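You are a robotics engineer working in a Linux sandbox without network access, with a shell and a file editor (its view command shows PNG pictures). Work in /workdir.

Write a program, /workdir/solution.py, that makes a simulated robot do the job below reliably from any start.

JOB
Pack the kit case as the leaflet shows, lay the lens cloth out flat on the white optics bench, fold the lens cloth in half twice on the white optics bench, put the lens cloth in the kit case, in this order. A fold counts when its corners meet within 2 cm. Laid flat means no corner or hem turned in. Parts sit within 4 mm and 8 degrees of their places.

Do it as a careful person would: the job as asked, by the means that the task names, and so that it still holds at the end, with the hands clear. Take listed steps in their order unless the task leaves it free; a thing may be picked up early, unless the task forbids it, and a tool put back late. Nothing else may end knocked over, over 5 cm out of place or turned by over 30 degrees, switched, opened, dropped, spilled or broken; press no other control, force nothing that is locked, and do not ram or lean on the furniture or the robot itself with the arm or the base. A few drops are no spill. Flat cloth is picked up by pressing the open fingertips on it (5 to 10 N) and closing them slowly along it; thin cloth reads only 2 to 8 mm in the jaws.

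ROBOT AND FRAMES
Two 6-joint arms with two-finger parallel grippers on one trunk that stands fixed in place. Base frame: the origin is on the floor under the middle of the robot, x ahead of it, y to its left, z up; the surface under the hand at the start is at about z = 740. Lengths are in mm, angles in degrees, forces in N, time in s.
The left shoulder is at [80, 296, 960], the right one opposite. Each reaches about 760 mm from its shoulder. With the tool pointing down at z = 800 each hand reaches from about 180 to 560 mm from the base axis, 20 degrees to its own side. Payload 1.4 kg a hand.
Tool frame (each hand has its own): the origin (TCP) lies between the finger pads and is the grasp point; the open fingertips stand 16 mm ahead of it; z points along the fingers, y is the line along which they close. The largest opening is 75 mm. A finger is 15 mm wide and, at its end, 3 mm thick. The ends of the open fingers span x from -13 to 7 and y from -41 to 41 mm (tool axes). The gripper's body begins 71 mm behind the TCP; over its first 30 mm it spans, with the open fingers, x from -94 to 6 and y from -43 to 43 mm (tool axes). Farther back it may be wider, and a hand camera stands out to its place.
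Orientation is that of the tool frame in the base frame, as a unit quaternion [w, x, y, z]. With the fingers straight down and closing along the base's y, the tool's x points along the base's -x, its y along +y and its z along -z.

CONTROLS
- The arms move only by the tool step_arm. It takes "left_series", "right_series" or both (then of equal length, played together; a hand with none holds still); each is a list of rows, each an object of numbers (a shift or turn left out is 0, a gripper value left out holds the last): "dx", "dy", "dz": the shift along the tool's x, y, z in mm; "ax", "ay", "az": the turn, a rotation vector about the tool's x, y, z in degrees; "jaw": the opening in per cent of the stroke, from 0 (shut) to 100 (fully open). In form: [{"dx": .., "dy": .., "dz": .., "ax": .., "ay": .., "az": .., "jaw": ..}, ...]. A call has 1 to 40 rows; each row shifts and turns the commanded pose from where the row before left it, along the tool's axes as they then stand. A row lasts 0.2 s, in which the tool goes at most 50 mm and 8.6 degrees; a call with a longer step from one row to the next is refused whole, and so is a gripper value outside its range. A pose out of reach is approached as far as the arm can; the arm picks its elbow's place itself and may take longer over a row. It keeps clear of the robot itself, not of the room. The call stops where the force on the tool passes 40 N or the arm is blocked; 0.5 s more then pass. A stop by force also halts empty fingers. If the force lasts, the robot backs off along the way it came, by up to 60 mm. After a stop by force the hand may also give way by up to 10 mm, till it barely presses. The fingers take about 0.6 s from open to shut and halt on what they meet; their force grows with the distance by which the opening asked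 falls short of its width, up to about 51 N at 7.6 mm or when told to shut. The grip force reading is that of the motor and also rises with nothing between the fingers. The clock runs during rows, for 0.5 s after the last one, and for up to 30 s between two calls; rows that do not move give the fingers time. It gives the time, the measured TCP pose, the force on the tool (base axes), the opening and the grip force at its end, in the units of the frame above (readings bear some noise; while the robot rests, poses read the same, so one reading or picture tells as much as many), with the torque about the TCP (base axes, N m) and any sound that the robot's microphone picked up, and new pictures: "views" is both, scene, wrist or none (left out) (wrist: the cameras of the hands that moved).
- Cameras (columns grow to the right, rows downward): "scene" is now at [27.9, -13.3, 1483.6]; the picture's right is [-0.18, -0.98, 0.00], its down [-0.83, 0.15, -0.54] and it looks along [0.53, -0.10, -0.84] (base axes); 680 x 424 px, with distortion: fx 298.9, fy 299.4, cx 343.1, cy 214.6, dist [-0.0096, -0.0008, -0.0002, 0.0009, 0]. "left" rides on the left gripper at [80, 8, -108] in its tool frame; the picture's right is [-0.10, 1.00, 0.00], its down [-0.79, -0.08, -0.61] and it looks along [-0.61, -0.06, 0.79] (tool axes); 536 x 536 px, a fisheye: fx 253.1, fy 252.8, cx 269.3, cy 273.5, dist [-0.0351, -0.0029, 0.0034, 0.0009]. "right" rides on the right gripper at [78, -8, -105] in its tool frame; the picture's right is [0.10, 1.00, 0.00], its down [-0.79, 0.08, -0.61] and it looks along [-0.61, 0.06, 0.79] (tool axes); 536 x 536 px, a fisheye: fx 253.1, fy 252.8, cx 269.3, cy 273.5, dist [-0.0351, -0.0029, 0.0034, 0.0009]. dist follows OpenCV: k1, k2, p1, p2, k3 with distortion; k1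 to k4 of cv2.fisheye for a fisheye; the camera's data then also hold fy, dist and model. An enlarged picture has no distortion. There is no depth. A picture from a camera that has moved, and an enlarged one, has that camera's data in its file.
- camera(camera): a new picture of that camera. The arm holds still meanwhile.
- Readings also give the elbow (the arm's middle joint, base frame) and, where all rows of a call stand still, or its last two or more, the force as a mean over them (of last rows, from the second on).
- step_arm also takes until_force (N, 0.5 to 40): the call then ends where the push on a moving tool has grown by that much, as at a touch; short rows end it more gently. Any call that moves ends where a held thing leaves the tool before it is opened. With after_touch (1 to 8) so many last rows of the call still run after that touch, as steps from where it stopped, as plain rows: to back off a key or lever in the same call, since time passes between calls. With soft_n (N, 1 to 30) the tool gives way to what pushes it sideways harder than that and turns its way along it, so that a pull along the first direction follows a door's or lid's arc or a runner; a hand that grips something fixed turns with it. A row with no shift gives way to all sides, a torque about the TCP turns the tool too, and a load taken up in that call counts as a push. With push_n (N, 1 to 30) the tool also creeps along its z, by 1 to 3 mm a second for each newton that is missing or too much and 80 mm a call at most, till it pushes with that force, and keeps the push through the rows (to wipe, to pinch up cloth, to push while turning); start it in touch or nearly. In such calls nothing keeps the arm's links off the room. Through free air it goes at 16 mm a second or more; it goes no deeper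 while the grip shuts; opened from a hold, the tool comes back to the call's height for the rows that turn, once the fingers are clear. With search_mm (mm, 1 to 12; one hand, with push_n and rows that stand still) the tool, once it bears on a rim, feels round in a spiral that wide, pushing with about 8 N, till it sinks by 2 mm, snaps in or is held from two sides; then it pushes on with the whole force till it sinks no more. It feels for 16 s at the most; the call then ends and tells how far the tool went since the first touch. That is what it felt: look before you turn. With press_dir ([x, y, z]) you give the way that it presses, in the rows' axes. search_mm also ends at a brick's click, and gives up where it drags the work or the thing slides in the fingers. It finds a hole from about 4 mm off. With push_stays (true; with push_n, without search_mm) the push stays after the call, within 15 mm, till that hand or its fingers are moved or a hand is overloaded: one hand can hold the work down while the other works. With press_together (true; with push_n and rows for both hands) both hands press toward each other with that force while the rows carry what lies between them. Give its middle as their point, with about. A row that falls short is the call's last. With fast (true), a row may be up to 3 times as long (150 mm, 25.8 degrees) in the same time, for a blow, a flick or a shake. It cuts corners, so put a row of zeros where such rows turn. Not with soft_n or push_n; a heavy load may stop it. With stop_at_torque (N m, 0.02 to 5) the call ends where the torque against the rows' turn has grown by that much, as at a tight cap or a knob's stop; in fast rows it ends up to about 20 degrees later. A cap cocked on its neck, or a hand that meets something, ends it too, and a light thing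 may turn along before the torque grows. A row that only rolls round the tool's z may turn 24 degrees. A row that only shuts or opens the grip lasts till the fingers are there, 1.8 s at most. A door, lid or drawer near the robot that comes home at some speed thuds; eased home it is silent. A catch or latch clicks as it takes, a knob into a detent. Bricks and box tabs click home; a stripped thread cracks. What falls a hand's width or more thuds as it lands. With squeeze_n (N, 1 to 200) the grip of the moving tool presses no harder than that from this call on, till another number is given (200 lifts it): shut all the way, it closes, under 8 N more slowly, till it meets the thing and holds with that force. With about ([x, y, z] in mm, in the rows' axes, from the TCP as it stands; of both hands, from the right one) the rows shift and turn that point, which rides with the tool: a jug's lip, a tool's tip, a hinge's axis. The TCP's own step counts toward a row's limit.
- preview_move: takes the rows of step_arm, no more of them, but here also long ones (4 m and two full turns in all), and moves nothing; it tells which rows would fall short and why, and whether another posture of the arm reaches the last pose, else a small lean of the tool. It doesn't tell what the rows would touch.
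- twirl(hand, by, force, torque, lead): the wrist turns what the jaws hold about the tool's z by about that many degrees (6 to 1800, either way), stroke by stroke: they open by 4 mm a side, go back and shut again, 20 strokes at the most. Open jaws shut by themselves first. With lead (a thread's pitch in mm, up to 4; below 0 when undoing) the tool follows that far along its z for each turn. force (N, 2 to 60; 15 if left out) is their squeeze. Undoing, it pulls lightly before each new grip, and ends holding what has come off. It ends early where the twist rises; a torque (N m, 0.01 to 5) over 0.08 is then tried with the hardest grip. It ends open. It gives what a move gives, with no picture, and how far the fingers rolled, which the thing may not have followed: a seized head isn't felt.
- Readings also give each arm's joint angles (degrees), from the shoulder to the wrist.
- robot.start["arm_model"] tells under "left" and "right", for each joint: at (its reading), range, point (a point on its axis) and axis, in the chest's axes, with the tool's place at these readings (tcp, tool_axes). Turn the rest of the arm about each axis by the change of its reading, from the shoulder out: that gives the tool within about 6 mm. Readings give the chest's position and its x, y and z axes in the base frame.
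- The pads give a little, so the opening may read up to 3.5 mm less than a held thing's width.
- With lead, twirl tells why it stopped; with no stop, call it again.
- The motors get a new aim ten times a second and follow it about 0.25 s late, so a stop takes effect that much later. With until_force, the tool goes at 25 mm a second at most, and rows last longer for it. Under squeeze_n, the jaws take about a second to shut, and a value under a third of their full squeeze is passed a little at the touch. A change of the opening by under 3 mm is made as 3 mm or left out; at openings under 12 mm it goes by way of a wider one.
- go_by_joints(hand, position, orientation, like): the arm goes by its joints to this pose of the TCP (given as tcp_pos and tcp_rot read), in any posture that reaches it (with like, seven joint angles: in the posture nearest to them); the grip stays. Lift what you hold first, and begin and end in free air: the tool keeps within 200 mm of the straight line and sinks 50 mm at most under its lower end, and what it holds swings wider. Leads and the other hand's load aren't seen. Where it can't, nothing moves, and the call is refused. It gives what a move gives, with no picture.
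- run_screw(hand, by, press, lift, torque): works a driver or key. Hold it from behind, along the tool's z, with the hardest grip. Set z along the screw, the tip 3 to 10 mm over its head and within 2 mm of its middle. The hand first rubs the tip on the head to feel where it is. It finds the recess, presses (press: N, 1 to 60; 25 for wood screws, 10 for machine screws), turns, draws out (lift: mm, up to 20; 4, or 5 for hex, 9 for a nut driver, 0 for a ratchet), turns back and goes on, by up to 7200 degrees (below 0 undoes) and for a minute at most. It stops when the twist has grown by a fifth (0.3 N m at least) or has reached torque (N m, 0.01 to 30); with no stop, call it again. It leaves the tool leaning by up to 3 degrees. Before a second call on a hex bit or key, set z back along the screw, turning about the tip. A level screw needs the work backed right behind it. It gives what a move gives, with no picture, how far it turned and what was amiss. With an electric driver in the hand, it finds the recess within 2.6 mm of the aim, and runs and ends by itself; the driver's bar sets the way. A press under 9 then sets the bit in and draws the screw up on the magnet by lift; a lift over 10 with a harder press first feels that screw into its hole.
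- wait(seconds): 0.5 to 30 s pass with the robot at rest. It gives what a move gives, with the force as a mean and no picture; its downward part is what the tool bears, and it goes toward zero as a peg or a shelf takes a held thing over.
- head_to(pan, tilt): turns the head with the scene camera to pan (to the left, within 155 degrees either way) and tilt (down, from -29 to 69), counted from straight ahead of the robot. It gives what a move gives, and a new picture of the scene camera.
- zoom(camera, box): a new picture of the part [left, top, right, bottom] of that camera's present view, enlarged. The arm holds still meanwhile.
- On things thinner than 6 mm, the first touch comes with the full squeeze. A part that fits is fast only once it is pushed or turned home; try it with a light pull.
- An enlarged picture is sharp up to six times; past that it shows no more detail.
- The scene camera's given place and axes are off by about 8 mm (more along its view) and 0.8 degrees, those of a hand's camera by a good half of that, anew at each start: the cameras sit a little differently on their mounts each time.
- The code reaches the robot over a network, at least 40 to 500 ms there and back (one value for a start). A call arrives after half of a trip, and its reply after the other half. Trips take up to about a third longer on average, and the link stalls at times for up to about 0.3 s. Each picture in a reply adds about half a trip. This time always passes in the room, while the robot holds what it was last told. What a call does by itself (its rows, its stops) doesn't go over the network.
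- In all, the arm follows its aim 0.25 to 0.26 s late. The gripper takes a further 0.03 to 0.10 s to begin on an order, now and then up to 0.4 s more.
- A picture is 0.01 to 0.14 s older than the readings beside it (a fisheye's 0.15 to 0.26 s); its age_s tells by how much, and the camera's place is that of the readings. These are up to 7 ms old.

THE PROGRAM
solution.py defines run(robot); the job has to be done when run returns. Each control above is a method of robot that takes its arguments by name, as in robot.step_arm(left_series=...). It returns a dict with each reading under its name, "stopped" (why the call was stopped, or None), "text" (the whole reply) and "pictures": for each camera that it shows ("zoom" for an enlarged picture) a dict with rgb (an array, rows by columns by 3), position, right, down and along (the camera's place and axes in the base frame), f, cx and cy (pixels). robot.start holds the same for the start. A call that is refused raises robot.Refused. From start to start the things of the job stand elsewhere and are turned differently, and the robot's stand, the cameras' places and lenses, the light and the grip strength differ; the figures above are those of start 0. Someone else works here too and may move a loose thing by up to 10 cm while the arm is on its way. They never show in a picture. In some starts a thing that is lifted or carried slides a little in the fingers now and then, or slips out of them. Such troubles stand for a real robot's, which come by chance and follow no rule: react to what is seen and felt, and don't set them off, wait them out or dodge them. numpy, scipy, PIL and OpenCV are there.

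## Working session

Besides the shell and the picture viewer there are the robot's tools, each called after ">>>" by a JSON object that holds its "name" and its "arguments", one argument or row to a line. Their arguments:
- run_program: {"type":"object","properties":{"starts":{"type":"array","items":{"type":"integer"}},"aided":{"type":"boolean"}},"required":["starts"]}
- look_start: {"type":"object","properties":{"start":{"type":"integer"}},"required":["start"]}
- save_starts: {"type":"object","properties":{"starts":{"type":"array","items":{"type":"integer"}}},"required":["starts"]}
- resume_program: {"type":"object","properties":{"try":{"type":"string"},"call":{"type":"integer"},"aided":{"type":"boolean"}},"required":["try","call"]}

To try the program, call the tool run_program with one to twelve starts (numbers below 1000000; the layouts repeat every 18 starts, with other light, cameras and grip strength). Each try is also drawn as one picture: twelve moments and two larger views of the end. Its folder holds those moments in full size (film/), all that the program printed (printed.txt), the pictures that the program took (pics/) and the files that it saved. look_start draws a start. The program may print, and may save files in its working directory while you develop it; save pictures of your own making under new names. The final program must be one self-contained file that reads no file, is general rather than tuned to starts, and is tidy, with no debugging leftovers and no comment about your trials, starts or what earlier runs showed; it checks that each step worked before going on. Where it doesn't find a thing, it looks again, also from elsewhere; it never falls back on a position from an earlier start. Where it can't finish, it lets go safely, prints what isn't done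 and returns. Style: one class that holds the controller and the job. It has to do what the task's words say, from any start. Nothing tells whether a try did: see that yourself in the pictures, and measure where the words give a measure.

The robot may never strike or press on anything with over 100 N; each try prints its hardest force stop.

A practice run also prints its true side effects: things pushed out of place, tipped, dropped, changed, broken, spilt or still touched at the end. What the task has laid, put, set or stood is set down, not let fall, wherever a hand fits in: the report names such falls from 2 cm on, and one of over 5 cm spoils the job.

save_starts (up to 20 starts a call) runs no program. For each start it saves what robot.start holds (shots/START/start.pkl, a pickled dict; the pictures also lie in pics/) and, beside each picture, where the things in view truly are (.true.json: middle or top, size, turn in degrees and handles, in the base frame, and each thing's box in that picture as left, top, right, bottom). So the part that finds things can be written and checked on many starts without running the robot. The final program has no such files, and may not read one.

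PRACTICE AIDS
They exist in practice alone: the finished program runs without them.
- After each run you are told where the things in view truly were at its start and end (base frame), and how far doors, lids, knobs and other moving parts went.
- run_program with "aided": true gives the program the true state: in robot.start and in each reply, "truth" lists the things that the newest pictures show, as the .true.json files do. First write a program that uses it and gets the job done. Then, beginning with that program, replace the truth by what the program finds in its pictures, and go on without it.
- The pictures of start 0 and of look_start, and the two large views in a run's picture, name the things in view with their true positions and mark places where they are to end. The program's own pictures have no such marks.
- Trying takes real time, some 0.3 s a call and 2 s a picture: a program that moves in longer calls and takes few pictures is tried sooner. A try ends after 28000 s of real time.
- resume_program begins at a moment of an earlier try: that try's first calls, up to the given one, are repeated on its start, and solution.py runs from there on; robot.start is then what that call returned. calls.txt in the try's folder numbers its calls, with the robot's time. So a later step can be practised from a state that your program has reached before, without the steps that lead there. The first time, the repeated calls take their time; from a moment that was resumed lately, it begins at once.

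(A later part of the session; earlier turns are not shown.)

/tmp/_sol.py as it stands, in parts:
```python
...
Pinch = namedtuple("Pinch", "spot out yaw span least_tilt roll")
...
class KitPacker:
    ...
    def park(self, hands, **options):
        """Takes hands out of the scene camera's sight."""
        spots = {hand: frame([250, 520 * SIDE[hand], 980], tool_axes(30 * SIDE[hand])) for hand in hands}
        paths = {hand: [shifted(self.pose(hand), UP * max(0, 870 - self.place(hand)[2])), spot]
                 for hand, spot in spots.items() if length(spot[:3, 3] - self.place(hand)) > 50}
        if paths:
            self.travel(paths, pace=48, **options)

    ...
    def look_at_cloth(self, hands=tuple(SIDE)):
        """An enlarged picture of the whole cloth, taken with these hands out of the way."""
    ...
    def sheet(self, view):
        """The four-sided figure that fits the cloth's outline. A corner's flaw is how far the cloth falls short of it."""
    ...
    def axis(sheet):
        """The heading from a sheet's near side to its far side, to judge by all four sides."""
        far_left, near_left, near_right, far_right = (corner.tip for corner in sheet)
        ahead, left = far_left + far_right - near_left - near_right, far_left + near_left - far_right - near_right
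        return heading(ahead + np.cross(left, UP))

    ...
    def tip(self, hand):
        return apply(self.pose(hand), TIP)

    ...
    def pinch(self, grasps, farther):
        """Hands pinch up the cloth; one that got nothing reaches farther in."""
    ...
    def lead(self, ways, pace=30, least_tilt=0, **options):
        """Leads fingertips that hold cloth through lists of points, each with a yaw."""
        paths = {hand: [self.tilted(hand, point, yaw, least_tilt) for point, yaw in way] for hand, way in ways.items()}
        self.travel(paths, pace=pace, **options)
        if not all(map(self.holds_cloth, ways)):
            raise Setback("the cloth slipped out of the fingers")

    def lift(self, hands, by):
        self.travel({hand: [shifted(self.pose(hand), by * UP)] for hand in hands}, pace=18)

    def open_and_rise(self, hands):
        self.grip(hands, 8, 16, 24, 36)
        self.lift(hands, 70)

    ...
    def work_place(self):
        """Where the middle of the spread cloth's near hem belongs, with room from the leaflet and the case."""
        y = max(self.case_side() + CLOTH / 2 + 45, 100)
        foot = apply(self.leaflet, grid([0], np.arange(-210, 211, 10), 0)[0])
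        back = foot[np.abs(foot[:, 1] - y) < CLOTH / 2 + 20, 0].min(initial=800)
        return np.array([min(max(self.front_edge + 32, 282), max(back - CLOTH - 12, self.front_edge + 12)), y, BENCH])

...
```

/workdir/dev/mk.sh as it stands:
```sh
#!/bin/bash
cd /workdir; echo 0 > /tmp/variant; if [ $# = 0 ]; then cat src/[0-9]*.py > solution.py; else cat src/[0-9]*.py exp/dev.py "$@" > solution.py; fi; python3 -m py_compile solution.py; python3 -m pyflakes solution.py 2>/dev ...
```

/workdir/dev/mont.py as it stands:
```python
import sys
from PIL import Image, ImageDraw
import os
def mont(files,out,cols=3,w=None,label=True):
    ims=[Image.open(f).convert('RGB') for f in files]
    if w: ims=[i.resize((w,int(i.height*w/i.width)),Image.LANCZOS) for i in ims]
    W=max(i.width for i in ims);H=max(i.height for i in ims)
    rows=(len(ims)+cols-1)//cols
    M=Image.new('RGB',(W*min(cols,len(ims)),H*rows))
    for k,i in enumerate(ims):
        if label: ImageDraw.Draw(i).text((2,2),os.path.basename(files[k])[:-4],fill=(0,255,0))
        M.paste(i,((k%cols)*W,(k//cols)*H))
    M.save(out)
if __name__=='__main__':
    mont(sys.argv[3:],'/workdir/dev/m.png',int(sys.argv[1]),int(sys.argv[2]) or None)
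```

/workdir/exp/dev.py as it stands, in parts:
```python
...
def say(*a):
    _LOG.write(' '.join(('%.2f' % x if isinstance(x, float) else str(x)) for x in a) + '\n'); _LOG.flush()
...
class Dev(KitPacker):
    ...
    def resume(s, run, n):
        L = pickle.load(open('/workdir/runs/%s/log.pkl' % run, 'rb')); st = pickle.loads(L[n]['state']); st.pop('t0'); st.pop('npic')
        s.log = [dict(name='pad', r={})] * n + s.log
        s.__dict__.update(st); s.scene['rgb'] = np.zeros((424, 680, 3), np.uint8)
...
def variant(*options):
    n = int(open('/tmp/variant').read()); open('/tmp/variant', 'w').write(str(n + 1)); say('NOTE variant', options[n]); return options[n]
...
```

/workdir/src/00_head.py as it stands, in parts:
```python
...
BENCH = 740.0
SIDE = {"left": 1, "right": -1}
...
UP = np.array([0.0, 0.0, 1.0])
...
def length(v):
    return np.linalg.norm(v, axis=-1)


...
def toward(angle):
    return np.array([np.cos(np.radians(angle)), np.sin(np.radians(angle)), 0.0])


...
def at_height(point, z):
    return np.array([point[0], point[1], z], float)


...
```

```bash
cd /workdir; cat src/50_see_cloth.py src/90_run.py; cat exp/dev.py; cat dev/vv.sh
```

```text
    # ------------------------------------------------------------------ seeing the cloth

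    def hem(self, view):
        """The cloth's outline as points 2 mm apart, anticlockwise, and which of them border on something bright."""
        mask = cv2.morphologyEx(coloured(view, "cloth").astype(np.uint8), cv2.MORPH_CLOSE, disc(2))
        rims = [rim[:, 0] for rim in cv2.findContours(mask, cv2.RETR_EXTERNAL, cv2.CHAIN_APPROX_NONE)[0]]
        rims = [rim for rim in rims if len(rim) > 60 and length(self.on_level(view, rim.mean(0)) - [450, 0, BENCH]) < 750]
        if not rims:
            raise Setback("the cloth is not in sight")
        pixels = ndimage.gaussian_filter1d(max(rims, key=cv2.contourArea).astype(float), 0.8, 0, mode="wrap")
        points = self.on_level(view, pixels, BENCH + 2)
        run = np.cumsum(length(points - np.roll(points, 1, 0)))
        points = np.transpose([np.interp(np.arange(0, run[-1], 2.0), run, axis, period=run[-1]) for axis in points.T])
        outward = np.cross(unit(np.roll(points, -2, 0) - np.roll(points, 2, 0)), UP)
        beside = self.project(view, points + 4 * outward)
        return points, in_picture(view, beside) & ~sample(coloured(view, "lens"), beside, 0)

    def corners(self, view):
        """The pointed places of the cloth's outline: tip, heading outward, and how unlike a true corner each is."""
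        points, free = self.hem(view)
        ahead, behind = ([np.roll(points, side * step, 0) for step in (3, 8, 13, 30)] for side in (-1, 1))
        first, second = unit(ahead[2] - ahead[0]), unit(behind[2] - behind[0])
        angle = np.degrees(np.arctan2(np.cross(first, second)[:, 2], (first * second).sum(1))) % 360
        jut = np.cross(points - behind[0], unit(ahead[0] - behind[0]))[:, 2]
        jut += np.cross(points - behind[1], unit(ahead[1] - behind[1]))[:, 2]
        found = []
        for i in np.flatnonzero((jut == ndimage.maximum_filter1d(jut, 11, mode="wrap")) & (jut > 7) & free):
            bent = sum(abs(np.cross(way[i], spot[i] - side[0][i])[2])
                       for way, side in ((first, ahead), (second, behind)) for spot in (points, side[1]))
            apex = crossing(ahead[2][i], ahead[3][i] - ahead[2][i], behind[2][i], behind[3][i] - behind[2][i])
            tip, reach = (apex, 3) if length(apex - points[i]) < 12 else (points[i], 2)
            out = heading(unit(tip - ahead[reach][i]) + unit(tip - behind[reach][i]))
            found.append(Corner(tip, out, abs(angle[i] - 88) / 15 + bent / 3))
        return found

    def sight(self, view, corners, radius):
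        """These corners as a new picture shows them; those that it does not show stay as they are."""
        seen = self.corners(view)
        def mismatch(old, new):
            return length(new.tip - old.tip) / radius + abs(wrap(new.out - old.out)) / 45 + new.flaw / 6
        return [min(seen + [old], key=lambda new: 1.7 if new is old else mismatch(old, new)) for old in corners]

    def edge(self, view, middle, out, half):
        """A point on, and the direction of, an edge of the cloth that is expected at a place, facing the heading out."""
        points, free = self.hem(view)
        along = toward(out + 90)
        near = free & (np.abs((points - middle) @ turn(out * UP))[:, :2] < (25, half)).all(1)
        near &= unit(np.roll(points, -3, 0) - np.roll(points, 3, 0)) @ along > 0.9
        if near.sum() < half / 4:
            return middle, along
        point, way = line_through(points[near])
        return crossing(point, way, middle, toward(out)), way * np.sign(way @ along)

    def look_at_cloth(self, hands=tuple(SIDE)):
        """An enlarged picture of the whole cloth, taken with these hands out of the way."""
        self.park(hands)
        for aside in (80, 400, -300):
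            self.face([450, aside, BENCH])
            try:
                points = self.hem(self.scene)[0]
            except Setback:
                continue
            return self.close_up((points[:, None] + box((-30, 30), (-30, 30), (0,))).reshape(-1, 3))
        raise Setback("the cloth is not in sight")

    def sheet(self, view):
        """The four-sided figure that fits the cloth's outline. A corner's flaw is how far the cloth falls short of it."""
        points = self.hem(view)[0]
        outs = wrap(cv2.minAreaRect(points[:, :2].astype(np.float32))[2], 90) + np.array([45, 135, -135, -45])
        ends = [np.argmax(points @ toward(out)) for out in outs]
        sides = [np.array_split(stretch(points, first, last), 8) for first, last in zip(ends, np.roll(ends, -1))]
        tips = [crossing(*line_through(np.concatenate(sides[i - 1][4:7])), *line_through(np.concatenate(sides[i][1:4])))
                for i in range(4)]
        return Sheet(*(Corner(tip, out, length(points - tip).min()) for tip, out in zip(tips, outs)))

    @staticmethod
    def axis(sheet):
        """The heading from a sheet's near side to its far side, to judge by all four sides."""
        far_left, near_left, near_right, far_right = (corner.tip for corner in sheet)
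        ahead, left = far_left + far_right - near_left - near_right, far_left + near_left - far_right - near_right
        return heading(ahead + np.cross(left, UP))

    def measure(self, view, sheet):
        """The lengths of a sheet's left, near, right and far side, and how far the hem strays from them."""
        points = self.hem(view)[0]
        tips = np.array([corner.tip for corner in sheet])
        sides = np.roll(tips, -1, 0) - tips
        inside = np.cross(unit(sides), points[:, None] - tips)[..., 2].min(1)
        return length(sides), np.abs(inside[length(points[:, None] - tips).min(1) > 40]).max(initial=0)

    def count_folds(self, view, sheet):
        """How often the cloth is neatly folded, to judge by its outline: 0 if it is spread, None if it is in disorder."""
        sides, stray = self.measure(view, sheet)
        whole, half = np.abs(sides - CLOTH - 3) < 11, np.abs(sides - CLOTH / 2 - 4) < 16
        if whole.all() and stray < 8:
            return 0
        if any(half[i::2].all() and whole[1 - i::2].all() for i in (0, 1)) and stray < 12:
            return 1
        return 2 if half.all() and stray < 15 else None

    def near_hems(self, view):
        """Pairs of a left and a right corner with a straight edge between them that faces the robot, the best first."""
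        points, options = self.hem(view)[0], []
        if cv2.contourArea(points[:, :2].astype(np.float32)) < 0.57 * CLOTH ** 2:
            return []
        for left, right in itertools.permutations(self.corners(view), 2):
            edge = right.tip - left.tip
            between = stretch(points, *(np.argmin(length(points - corner.tip)) for corner in (left, right)))
            bent, skew = np.abs(np.cross(unit(edge), between - left.tip)[:, 2]).max(), abs(wrap(heading(edge) + 90))
            if 190 < length(edge) < CLOTH + 30 and skew < 50 and bent < 30:
                options.append((left.flaw + right.flaw + abs(length(edge) - CLOTH) / 8 + bent / 4 + skew / 15, left, right))
        return [option[1:] for option in sorted(options, key=lambda option: option[0])]

    # ------------------------------------------------------------------ the job

    def free_hands(self):
        """Sets down what the hands hold and lifts them clear. The part at work has to be found anew."""
        name = self.at_work
        hand = self.things.get(name, [None])[0]
        if hand in SIDE and self.opening(hand) > WIDTH[name] - 9:
            self.rise([hand], BENCH + 100, pace=8)
            self.set_down(hand, name, frame(self.free_spot(name)))
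        self.things.pop(name, None)
        holders = [hand for hand in SIDE if name is None and self.holds_cloth(hand)]
        if holders:
            self.drop_off(holders)
        for hand in SIDE:
            if self.place(hand)[2] < BENCH + 120:
                self.grip([hand], 52, 52)
                self.rise([hand], BENCH + 130, pace=15)

    def succeeds(self, *steps):
        try:
            for step in steps:
                step()
        except (Setback, self.robot.Refused) as setback:
            print("Setback:", setback)
            return False
        return True

    def do_job(self):
        steps = [("finding the things", self.survey)]
        steps += [("packing the " + name, functools.partial(self.pack, name)) for name in PARTS]
        steps += [("spreading, folding and stowing the cloth", self.put_cloth_away)]
        while steps and any(self.succeeds(self.free_hands, steps[0][1]) for _ in range(8)):
            self.at_work = None
            print("Done:", steps.pop(0)[0])
        if steps:
            any(self.succeeds(self.free_hands, functools.partial(self.park, SIDE)) for _ in range(3))
            print("Not done:", "; ".join(title for title, _ in steps))


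def run(robot):
    KitPacker(robot).do_job()


import pickle, time, traceback
np.set_printoptions(precision=1, suppress=True, linewidth=200)
_LOG = open('out.txt', 'w')
def say(*a):
    _LOG.write(' '.join(('%.2f' % x if isinstance(x, float) else str(x)) for x in a) + '\n'); _LOG.flush()
TN = {'case': 'kit case', 'camera': 'vision camera', 'lens': 'camera lens', 'dust cap': 'dust cap', 'lens cap': 'lens cap'}
class Dev(KitPacker):
    def __init__(s, robot):
        s.log = []; s.T = {}; s.npic = 0; s.t0 = time.time()
        s.note('start', {}, robot.start)
        if 'scene' not in robot.start.get('pictures', {}): robot.start.setdefault('pictures', {})['scene'] = {}
        super().__init__(robot)
    def note(s, name, args, r):
        for t in r.get('truth') or []:
            if 'centre' in t or 'bench' in t['name']: s.T[t['name']] = t
        s.log.append(dict(name=name, args=args, r=r))
    def state(s): return pickle.dumps({k: v for k, v in s.__dict__.items() if k not in ('robot', 'log', 'reply', 'scene')} | {'scene': {k: v for k, v in s.scene.items() if k not in ('hsv', 'shades', 'rgb')}})
    def call(s, control, **a):
        s.log[-1]['state'] = s.state()
        r = super().call(control, **a); s.note(control, a, r)
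        n = len(s.log) - 1
        if control == 'step_arm':
            for h in SIDE:
                if h + '_series' in a:
                    p = s.pose(h); z = p[:3, 2]
                    say(n, 't%.0f/%.0f' % (r['t'], time.time() - s.t0), h[0], p[:3, 3], 'yaw %.0f tilt %.0f' % (heading(p[:3, 1]) - 90, np.degrees(np.arccos(-z[2]))), 'F', np.array(r[h + '_contact_force']).round().astype(int), 'op %.1f' % r[h + '_opening'],
                        ' '.join('%s=%s' % (k[:5], v) for k, v in a.items() if 'series' not in k and k not in ('press_dir', 'views')), 'REACH' * any('out of reach' in k for k in r), (r['stopped'] or '')[:60], r.get('heard', ''))
        else: say(n, control, a)
        return r
    def errors(s, names):
        return {n: (apply(s.pose(n), UP * HEIGHT[n] / 2) - s.T[TN[n]]['centre']).round(1).tolist() for n in names if n in s.things and TN[n] in s.T}
    def observe(s, view, names=None, starts=0):
        h = view['camera']; a = s.pose(h) if h in SIDE else None
        o = super().observe(view, names, starts)
        say('    obs', h[0], ' '.join('%s%d' % (k.replace('dust cap', 'Y').replace('lens cap', 'R')[:3], 100 * v) for k, v in o.items()), np.r_[gap(a, s.pose(h))] if h in SIDE else '')
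        return o
    def resume(s, run, n):
        L = pickle.load(open('/workdir/runs/%s/log.pkl' % run, 'rb')); st = pickle.loads(L[n]['state']); st.pop('t0'); st.pop('npic')
        s.log = [dict(name='pad', r={})] * n + s.log
        s.__dict__.update(st); s.scene['rgb'] = np.zeros((424, 680, 3), np.uint8)
    def save(s):
        s.log[-1]['state'] = s.state(); pickle.dump(s.log, open('log.pkl', 'wb'))
def run(robot):
    k = Dev(robot)
    try: main(k)
    except Exception: say(traceback.format_exc()); print('EXC')
    finally: k.save()
def _cl(s, tag='', at=None, half=230):
    at = np.array([420, 60, 740.]) if at is None else np.array(at, float)
    v = s.close_up(at + box((-half, half), (-half, half), (0,))); t = s.T['lens cloth']; s.npic += 1
    im = v['rgb'][..., ::-1].copy(); cv2.putText(im, '%d %s' % (len(s.log) - 1, tag), (5, 22), 0, .8, (255, 0, 0), 2); cv2.imwrite('c%02d.png' % s.npic, im)
    c = np.array(t['own_corners']) + (s.place('case') - s.T['kit case']['centre']) * [1, 1, 0]
    say('CLOTH', len(s.log) - 1, tag, c.round().astype(int).tolist(), t['lies_open'], t['top_z'], 'sides', length(c - np.roll(c, -1, 0)).round(), {k: v for k, v in t.items() if k not in ('name', 'centre', 'corners', 'top_z', 'own_corners', 'lies_open', 'box')} or '')
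    return c
Dev.cl = _cl
def _w(s, hand, tag='', half=65):
    c = s.project(s.view(s.robot.start, hand) if 0 else s.picture(hand), s.tip(hand)).astype(int).tolist() if 0 else [265 if hand == 'left' else 273, 265]
    v = s.view(s.call('zoom', camera=hand, box=[c[0] - half, c[1] - half, c[0] + half, c[1] + half]), hand, 'zoom'); s.npic += 1
    im = cv2.resize(v['rgb'][..., ::-1], (680, 680))[128:552].copy(); cv2.putText(im, '%d %s' % (len(s.log) - 1, tag), (5, 42), 0, 1.2, (255, 0, 0), 2); cv2.imwrite('c%02d.png' % s.npic, im)
Dev.w = _w
def _wf(s, v, tag=''):
    im = cv2.resize(v['rgb'][..., ::-1], (680, 680))[20:444].copy(); s.npic += 1; cv2.putText(im, '%d %s' % (len(s.log) - 1, tag), (5, 42), 0, 1.2, (255, 120, 0), 2); cv2.imwrite('c%02d.png' % s.npic, im)
Dev.wf = _wf
def _top(s, tag, at, half=170):
    c = s.cl(tag, at, half); v = s.view(s.log[-1]['r'], 'scene', 'zoom'); sc = 212 / half
    P = grid(at[0] - (np.arange(424) - 212) / sc, at[1] - (np.arange(680) - 340) / sc, 744); u = s.project(v, P).astype(np.float32)
    im = cv2.remap(v['rgb'][..., ::-1].copy(), u[..., 0], u[..., 1], cv2.INTER_CUBIC)
    for i, p in enumerate(c): cv2.circle(im, (int(340 - (p[1] - at[1]) * sc), int(212 - (p[0] - at[0]) * sc)), 3, [(255, 0, 0), (0, 255, 0), (255, 255, 0), (255, 0, 255)][i], -1)
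    cv2.putText(im, '%d %s' % (len(s.log) - 1, tag), (5, 22), 0, .8, (255, 0, 0), 2); cv2.imwrite('c%02d.png' % s.npic, im); return c
Dev.top = _top
def variant(*options):
    n = int(open('/tmp/variant').read()); open('/tmp/variant', 'w').write(str(n + 1)); say('NOTE variant', options[n]); return options[n]
def _look(s, hands=tuple(SIDE)):
    v = KitPacker.look_at_cloth(s, hands); t = s.T.get('lens cloth'); P = s.hem(v)[0]; s.npic += 1
    at = (P.min(0) + P.max(0)) / 2; sc = min(424 / (np.ptp(P[:, 0]) + 50), 680 / (np.ptp(P[:, 1]) + 50))
    u = s.project(v, grid(at[0] - (np.arange(424) - 212) / sc, at[1] - (np.arange(680) - 340) / sc, 742)).astype(np.float32)
    im = cv2.remap(v['rgb'][..., ::-1].copy(), u[..., 0], u[..., 1], cv2.INTER_CUBIC); px = lambda p: (int(340 - (p[1] - at[1]) * sc), int(212 - (p[0] - at[0]) * sc))
    for c in s.corners(v): cv2.line(im, px(c.tip + 4 * toward(c.out)), px(c.tip + 14 * toward(c.out)), (0, 0, 0), 2); cv2.putText(im, '%.0f' % c.flaw, px(c.tip + 18 * toward(c.out)), 0, .7, (0, 0, 0), 2)
    note = ''
    if t:
        c = np.array(t['own_corners']) + (s.place('case') - s.T['kit case']['centre']) * [1, 1, 0]
        for i, p in enumerate(c): cv2.circle(im, px(p), 5, [(255, 0, 0), (0, 255, 0), (255, 255, 0), (255, 0, 255)][i], -1)
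        note = 'open %.2f sides %s z %s' % (t['lies_open'], length(c - np.roll(c, -1, 0)).round().astype(int), (c[:, 2] - 740).astype(int))
    sh = s.sheet(v) if len(hands) == 2 else None
    if sh: m = s.measure(v, sh); note += ' seen %s %.0f %s' % (m[0].round().astype(int), m[1], np.round([c.flaw for c in sh]).astype(int))
    say('CLOTH', len(s.log) - 1, note, 'x %.0f..%.0f' % (P[:, 0].min(), P[:, 0].max()))
    cv2.putText(im, '%d' % (len(s.log) - 1), (50, 26), 0, 1, (255, 0, 0), 2); cv2.imwrite('c%02d.png' % s.npic, im); return v
Dev.look_at_cloth = _look
def _pinch(s, grasps, *a):
    r = KitPacker.pinch(s, grasps, *a)
    say('NOTE pinch', len(s.log) - 1, *['%s %s yaw %.0f tilt %.0f op %.1f' % (h[0], s.tip(h).round().astype(int), s.yaw(h), np.degrees(np.arccos(-s.pose(h)[2, 2])), s.opening(h)) for h in grasps]); return r
Dev.pinch = _pinch
def _auto(s):
    """resume: finds the run and call by the robot's time and pose"""
    import glob, os
    r0 = s.robot.start
    for run in open('/tmp/resume_from').read().split():
        L = pickle.load(open('/workdir/runs/%s/log.pkl' % run, 'rb'))
        n = [i for i, e in enumerate(L) if 'state' in e and abs(e['r'].get('t', -9) - r0['t']) < 0.3 and e['r'].get('left_tcp_pos', r0['left_tcp_pos']) == r0['left_tcp_pos']]
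        if n: return s.resume(run, n[-1])
def _snap(s, tag=''):
    if s.scene['rgb'].max() == 0 or abs(heading(s.scene['along'])) > 20: s.face([450, 60, 740])
    v = s.view(s.call('zoom', camera='scene', box=[150, 60, 590, 334]), 'scene', 'zoom'); s.npic += 1; t = s.T['lens cloth']
    im = v['rgb'][..., ::-1].copy(); cv2.putText(im, '%d %s' % (len(s.log) - 1, tag), (50, 26), 0, 1, (255, 0, 0), 2); cv2.imwrite('c%02d.png' % s.npic, im)
    say('CLOTH', len(s.log) - 1, tag, (np.array(t['own_corners']) + (s.place('case') - s.T['kit case']['centre']) * [1, 1, 0]).round().astype(int).tolist())
Dev.snap = _snap
def film(*names):
    for name in names:
        def f(s, *a, _f=getattr(Dev, name), _n=name, **k):
            r = _f(s, *a, **k); keep = s.reply; s.snap(_n); s.reply = keep; return r
        setattr(Dev, name, f)
def print(*a): say('SETBACK' if a[0] == 'Setback:' else 'NOTE', *a)
_cf = Dev.count_folds
def _cf2(s, v, sh): r = _cf(s, v, sh); say('NOTE folds', r); return r
Dev.count_folds = _cf2
def limit(n):
    def call(s, control, _c=Dev.call, **a):
        if len(s.log) > n: raise SystemError('enough')
        return _c(s, control, **a)
    Dev.call = call
def stepwise(parts=(0,4,8,20)):
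    def play(s, steps, openings, _p=Dev.play, **o):
        if 'squeeze_n' not in o: return _p(s, steps, openings, **o)
        for a,b in zip(parts,parts[1:]):
            for h in steps: s.w(h,'row%d'%a,60)
            r=_p(s,{h:v[a:b] for h,v in steps.items()},openings[a:b],**o)
        for h in steps: s.w(h,'op%.1f'%r[h+'_opening'],60)
        return r
    Dev.play=play
def flat_run(k, *cases, calls=75):
    run, n, *rest = variant(*cases); k.resume('065_start%d' % run if isinstance(run, int) else run, n); limit(n + calls)
    for d in rest: globals().update(d)
    k.put_cloth_away()
def until_pad(k,*cases,calls=45):
    def stop(*a): raise SystemExit
    Dev.stow=Dev.spread=stop; o=Dev.out_of_place; Dev.out_of_place=lambda s,sh: o(s,sh) if s.folds<2 else None
    try: flat_run(k,*cases,calls=calls)
    except SystemExit: pass
    except Setback as e: say('SETBACK',e)
def _edge(s,v,*a):
    p,w=KitPacker.edge(s,v,*a)
    if v['camera']=='scene':
        im=v['rgb'][...,::-1].copy(); cv2.polylines(im,[s.project(v,np.array([p-a[2]*w,p+a[2]*w])).astype(np.int32)],True,(0,255,0),1); s.npic+=1; cv2.imwrite('c%02d.png'%s.npic,im); say('CLOTH',len(s.log)-1,'drawn')
    return p,w
Dev.edge=_edge
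def _fold(s,v,sh):
    """labels the true corners by layer and reports their offsets"""
    off=lambda: np.array(s.T['lens cloth']['own_corners'])+(s.place('case')-s.T['kit case']['centre'])*[1,1,0]
    if 'lens cloth' not in s.T: return KitPacker.fold(s,v,sh)
    c=off(); a=s.axis(sh); far=(c-c.mean(0))@toward(a)>0; left=(c-c.mean(0))@toward(a+90)>0; n=s.folds
    if n==0: s.inner=far
    KitPacker.fold(s,v,sh); s.pending=(n,far,left)
Dev.fold=_fold
def _look2(s,*a,_f=Dev.look_at_cloth):
    v=_f(s,*a)
    if getattr(s,'pending',None):
        n,far,left=s.pending; s.pending=None; c=np.array(s.T['lens cloth']['own_corners']); I=lambda p:p.round().astype(int).tolist()
        try:
            if n==0: say('FOLD1 bottom-top L',I(c[far&left][0]-c[~far&left][0]),'R',I(c[far&~left][0]-c[~far&~left][0]))
            else:
                i=s.inner; s.order=[np.flatnonzero(m)[0] for m in (~far&~i,~far&i,far&i,far&~i)]; d=c[s.order]-c.mean(0)*[1,1,0]-[0,0,740]
                say('FOLD2 top..bottom',I(d),'max %.0f'%length(c[:,None]-c).max())
        except Exception as e: say('FOLD?',n,I(c-c.mean(0)))
    return v
Dev.look_at_cloth=_look2
def _gather(s,grasps,poses,span,*a):
    say('NOTE land',*['%s %s'%(h[0],(s.tip(h)-apply(poses[h],TIP)).round(1)) for h in poses]); return KitPacker.gather(s,grasps,poses,span,*a)
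Dev.gather=_gather
#!/bin/bash
# vv.sh N cols width: montage + notes of the newest N runs
cd /workdir; rm -f dev/m.png; fs=""; for d in $(ls -d runs/* | tail -$1); do echo $d; grep -E "${4:-CLOTH|Error|SETB|REACH|stopped|File|NOTE}" $d/out.txt | cut -c1-150; fs="$fs $(ls $d/c[0-9]*.png 2>/dev/null)"; done; python3 dev/mont.py ${2:-4} ${3:-400} $fs 2>/dev/null
```

```bash
cd /workdir; grep -n "    def " src/10_core.py src/20_motion.py src/30_find.py src/40_pack.py | sed 's/:    def / /' | cut -c5-140
```

```text
10_core.py:12 __init__(self, robot):
10_core.py:34 call(self, control, **arguments):
10_core.py:44 read_pose(self, hand):
10_core.py:49 opening(self, hand):
10_core.py:53 view(reply, camera, key=None):
10_core.py:56 picture(self, camera):
10_core.py:59 face(self, point):
10_core.py:64 close_up(self, points):
10_core.py:79 reset(self, name, spread):
10_core.py:88 doubt(self, name, spread):
10_core.py:92 belief(self):
10_core.py:95 restore(self, belief):
10_core.py:98 forget_play(self, hand, travel):
10_core.py:106 put(self, name, pose, spread, parent=None):
10_core.py:111 true_pose(self, hand, posture, mean):
10_core.py:117 pose(self, name, mean=None):
10_core.py:127 place(self, name):
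10_core.py:130 terms(self, name):
10_core.py:136 eye(self, view, mean=None):
10_core.py:148 project(self, view, points):
10_core.py:151 on_level(self, view, pixels, z=BENCH):
10_core.py:157 absorb(self, terms, step, information):
10_core.py:167 pieces(self, name):
10_core.py:173 hand_bulk(self, hand, opening):
10_core.py:178 robot_bulk(self, camera):
10_core.py:189 hidden(self, view, points):
10_core.py:198 case_marks(eye, focal):
10_core.py:212 lens_marks(eye, shaded):
10_core.py:224 outline_marks(rim):
10_core.py:231 outline(self, view, names, mean):
10_core.py:266 shades(view):
10_core.py:276 find_edges(self, view, pixels, normals, kind, reach):
10_core.py:294 match(self, view, names, terms, start, reaches):
10_core.py:296:        def relatives(mean):
10_core.py:300:        def moved(step):
10_core.py:338 likely_starts(self, view, terms, fit, count):
10_core.py:348 observe(self, view, names=None, starts=0):
20_motion.py:4 command_for(self, hand, target):
20_motion.py:12 leeway(self, hand, target):
20_motion.py:15 first_in_reach(self, hand, poses, margin):
20_motion.py:18 leaning(self, hand, pose, margin=0):
20_motion.py:27 clearance(self, points, ignore=()):
20_motion.py:40 over_tray(self, points, margin=0):
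20_motion.py:43 ground(self, point):
20_motion.py:47 hand_points(self, hand, opening):
20_motion.py:52 move(self, paths, pace=40, relative=False, **options):
20_motion.py:64 follow(self, commands, pace, jaw=None, rest=0, **options):
20_motion.py:78 play(self, steps, openings, **options):
20_motion.py:102 go(self, hand, *poses, **options):
20_motion.py:105 travel(self, paths, **options):
20_motion.py:115 loaded(self, hand, command, point, force):
20_motion.py:121 press(self, poses, point, forces, **options):
20_motion.py:127 grip(self, hands, *openings, **options):
20_motion.py:131 rise(self, hands, height, **options):
20_motion.py:136 park(self, hands, **options):
30_find.py:4 find_pattern(self, pattern, corner, down):
30_find.py:25 find_front_edge(self):
30_find.py:35 spot(self, name):
30_find.py:49 find_part(self, name):
30_find.py:66 find_case(self):
30_find.py:74 look_for(self, *names):
30_find.py:89 survey(self):
30_find.py:98 calibrate(self, hand):
40_pack.py:6 seat(self, name):
40_pack.py:10 holding(self, name, goal):
40_pack.py:14 ease(self, hand, pose, body, ignore):
40_pack.py:23 best_turn(self, hand, name, in_hand, goal):
40_pack.py:30 choose_grasp(self, hand, name, goal):
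40_pack.py:51 route(self, hand, target, body, ignore, floor):
40_pack.py:69 pick(self, hand, name, grasp):
40_pack.py:95 check_hold(self, hand, name):
40_pack.py:99 carry(self, hand, name, goal):
40_pack.py:108 inspect_hold(self, hand, name):
40_pack.py:119 touch_down(self, hand, name, goal):
40_pack.py:130 release(self, hand, name, pose, parent=None):
40_pack.py:135 insert(self, hand, name):
40_pack.py:160 listen(self, cap, reply):
40_pack.py:164 press_home(self, name, forces, aside=(0, 0, 0)):
40_pack.py:184 misfit(self, name):
40_pack.py:196 free_spot(self, name):
40_pack.py:201 set_down(self, hand, name, spot):
40_pack.py:208 fetch(self, name):
40_pack.py:225 pack(self, name):
```

```bash
cd /workdir; ls runs/113_start2/c*.png; grep -E "CLOTH|NOTE" runs/113_start2/out.txt | cut -c1-170; tail -8 runs/113_start2/out.txt | cut -c1-150; python3 dev/mont.py 2 680 $(ls runs/113_start2/c*.png | tail -4)
```

```text
runs/113_start2/c01.png
runs/113_start2/c02.png
runs/113_start2/c03.png
runs/113_start2/c04.png
runs/113_start2/c05.png
runs/113_start2/c06.png
runs/113_start2/c07.png
runs/113_start2/c08.png
NOTE variant ('065_start2', 133, {})
NOTE land l [ 0.2 -0.2  0.8] r [1.5 0.9 4.9]
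NOTE pinch 140 l [417 231 742] yaw -88 tilt 1 op 2.0 r [429 -33 743] yaw 92 tilt 0 op 2.0
NOTE page 144 [447.6 256.8 752.7] [449.9 -13.7 755.1]
CLOTH 148  [[332, -29, 745], [330, 268, 741], [330, 264, 754], [330, -26, 750]] 0.48 769.00 sides [297.  14. 290.   6.] 
CLOTH 150 130 [[333, -29, 745], [334, 269, 741], [333, 264, 754], [331, -25, 750]] 0.42 797.00 sides [298.  14. 289.   7.] 
CLOTH 152 175 [[333, -29, 745], [317, 246, 758], [309, 237, 743], [331, -25, 750]] 0.36 801.00 sides [276.  19. 263.   7.] 
CLOTH 154 205 [[333, -29, 745], [284, 163, 745], [277, 144, 741], [331, -25, 750]] 0.35 801.00 sides [198.  21. 178.   7.] 
CLOTH 156 235 [[333, -29, 745], [292, 63, 745], [295, 44, 741], [331, -26, 749]] 0.30 802.00 sides [101.  20.  79.   5.] 
CLOTH 158 260 [[335, -30, 745], [336, 0, 753], [342, -15, 747], [334, -27, 749]] 0.27 803.00 sides [31. 17. 15.  5.] 
CLOTH 160 down [[333, -29, 745], [335, 0, 754], [340, -15, 747], [331, -26, 749]] 0.27 778.00 sides [30. 17. 14.  5.] 
CLOTH 165 open 0.27 sides [30 18 14  5] z [ 5 14  7  9] seen [149 153 154 155] 3 [1 4 2 8] x 328..490
160 zoom {'camera': 'scene', 'box': [221, 176, 427, 304]}
CLOTH 160 down [[333, -29, 745], [335, 0, 754], [340, -15, 747], [331, -26, 749]] 0.27 778.00 sides [30. 17. 14.  5.] 
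161 t395/144 l [450.1 -11.2 775. ] yaw 64 tilt 6 F [0 0 0] op 35.7    
162 t397/148 l [450.   -9.  838.2] yaw 64 tilt 6 F [-2  1 -1] op 35.7    
163 t401/151 l [247.9 518.4 981. ] yaw 31 tilt 1 F [-2 -2 -2] op 35.7    
164 head_to {'pan': 10.08059798754232, 'tilt': 60.02070422717801}
165 zoom {'camera': 'scene', 'box': [293, 193, 420, 273]}
CLOTH 165 open 0.27 sides [30 18 14  5] z [ 5 14  7  9] seen [149 153 154 155] 3 [1 4 2 8] x 328..490
```

View /workdir/dev/m.png

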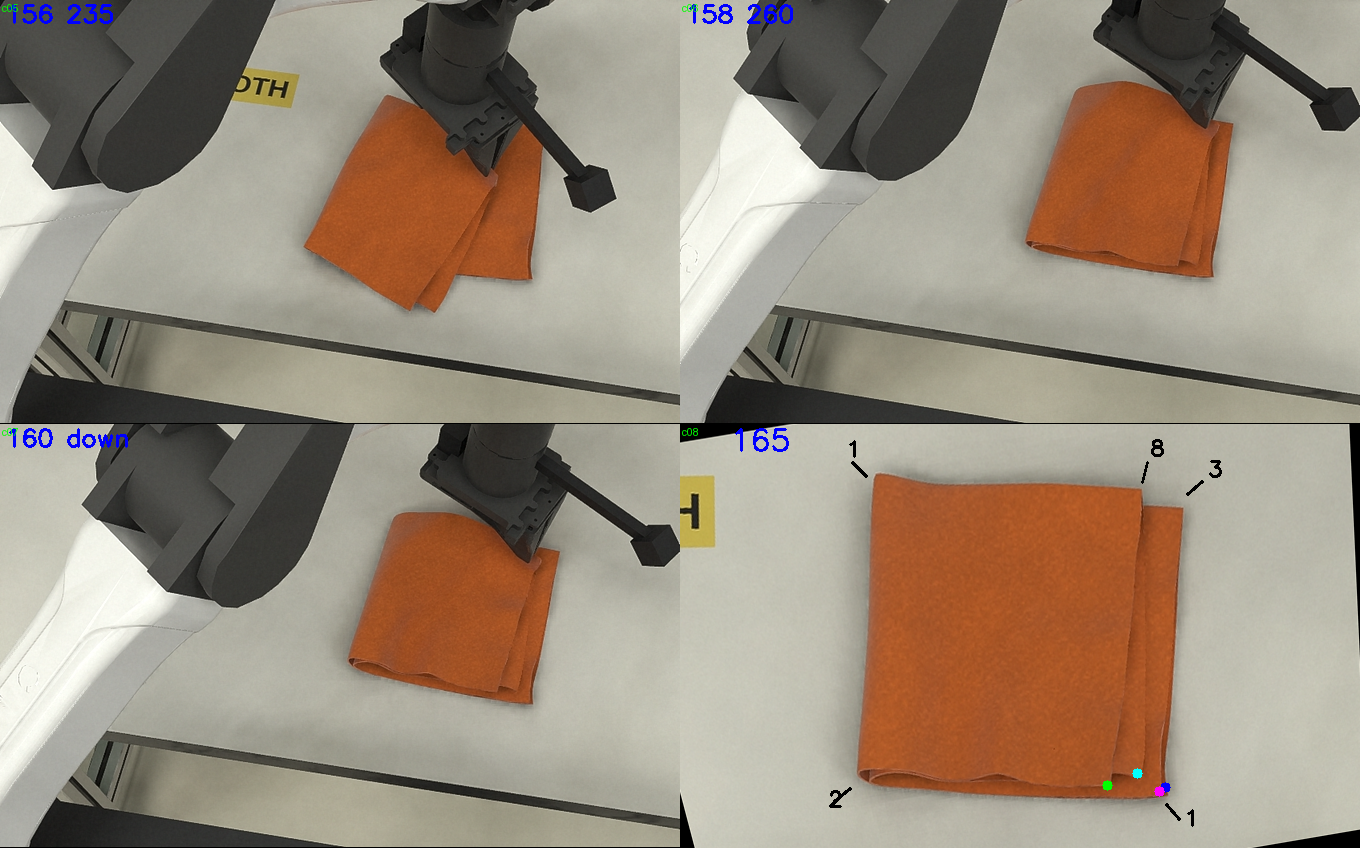

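```bash
cd /workdir; cat > exp/e48.py <<'E'
H,SL,XE,OV,LATE,DX,OX,ZE=45,2,195,20,0,-5,20,16
def fold(self,_,sheet):
    ahead,inset,span=self.axis(sheet),14,46
    ends = {"left": sheet.far_left.tip + sheet.near_left.tip, "right": sheet.far_right.tip + sheet.near_right.tip}
    spots = {hand: ends[hand] / 2 - side * inset * toward(ahead + 90) for hand, side in SIDE.items()}
    self.pinch({hand: Pinch(spots[hand] + span / 2 * toward(ahead), ahead + 180, ahead - 90 * side, span, 0, 0) for hand, side in SIDE.items()}, 0)
    x, y, edge = (self.tip("left") + self.tip("right"))[0] / 2, self.work_place()[1]+20, self.front_edge
    width = length(self.tip("left") - self.tip("right")) + 14
    def both(pace, *way):
        self.lead({hand: [(np.array([x, y + side * width / 2, BENCH + z]), -90 * side) for x, z in way] for hand, side in SIDE.items()}, pace, rest=1)
    self.lift(SIDE, 60); both(18, (x, 120), (x - 40, 175)); both(22, (edge - 30, 175), (edge - 30, 95))
    both(16, (edge + 40, 85), (edge + 120, 50), (edge + XE, 12))
def layers(k,tag=''):
    c=np.array(k.T['lens cloth']['own_corners']); c=c[np.argsort(-c[:,2])]
    say('CLOTH',tag,'top..bottom',(c-c[-1]).round().astype(int).tolist(),'max %.0f'%length(c[:,None]-c).max())
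def page(k):
    A,B=k.tip('left'),k.tip('right'); say('NOTE page',len(k.log)-1,A,B); O=at_height((A+B)/2+[OX,-OV/2,0],BENCH); R=length((A-B)[:2])/2+OV/2
    k.open_and_rise(['right']); k.park(['right'])
    r=np.sqrt(R**2-H**2)-SL
    k.lead({'left':[(O+r*toward(a)+H*UP,a-185) for a in range(100,261,16)]},14,rest=1); k.cl('260',O-[80,0,0],170)
    k.lead({'left':[(at_height(B+[DX,-OV-LATE,0],BENCH+ZE),90)]},10,rest=1); k.cl('down',O-[80,0,0],170); say('NOTE tip',k.tip('left'))
    k.open_and_rise(['left']); k.look_at_cloth(); layers(k)
def main(k):
    run,n,g=variant(*CASES); globals().update(g); k.resume(run,n)
    if run.startswith('065'): v=KitPacker.look_at_cloth(k); fold(k,v,k.sheet(v))
    page(k)
E
cat > exp/c.py <<'E'
CASES=[('113_start2',144,{}),('113_start2',144,dict(OV=0,LATE=20))]
E
dev/mk.sh exp/e48.py exp/c.py; ls runs | tail -2; head -5 runs/113_start2/calls.txt
```

```text
112_start12
113_start2
1 3.0 s step_arm
2 4.4 s head_to
3 5.5 s zoom
4 6.5 s zoom
5 7.9 s zoom
```

```bash
cd /workdir; wc -l runs/113_start2/calls.txt; sed -n '133,146p' runs/113_start2/calls.txt | tr '\n' ';'
```

```text
165 runs/113_start2/calls.txt
133 334.5 s zoom;134 336.3 s head_to;135 337.0 s zoom;136 341.8 s step_arm;137 343.2 s step_arm;138 344.8 s step_arm;139 346.5 s step_arm;140 352.9 s step_arm;141 354.8 s step_arm;142 357.5 s step_arm;143 361.2 s step_arm;144 365.8 s step_arm;145 367.5 s step_arm;146 369.5 s step_arm;
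```

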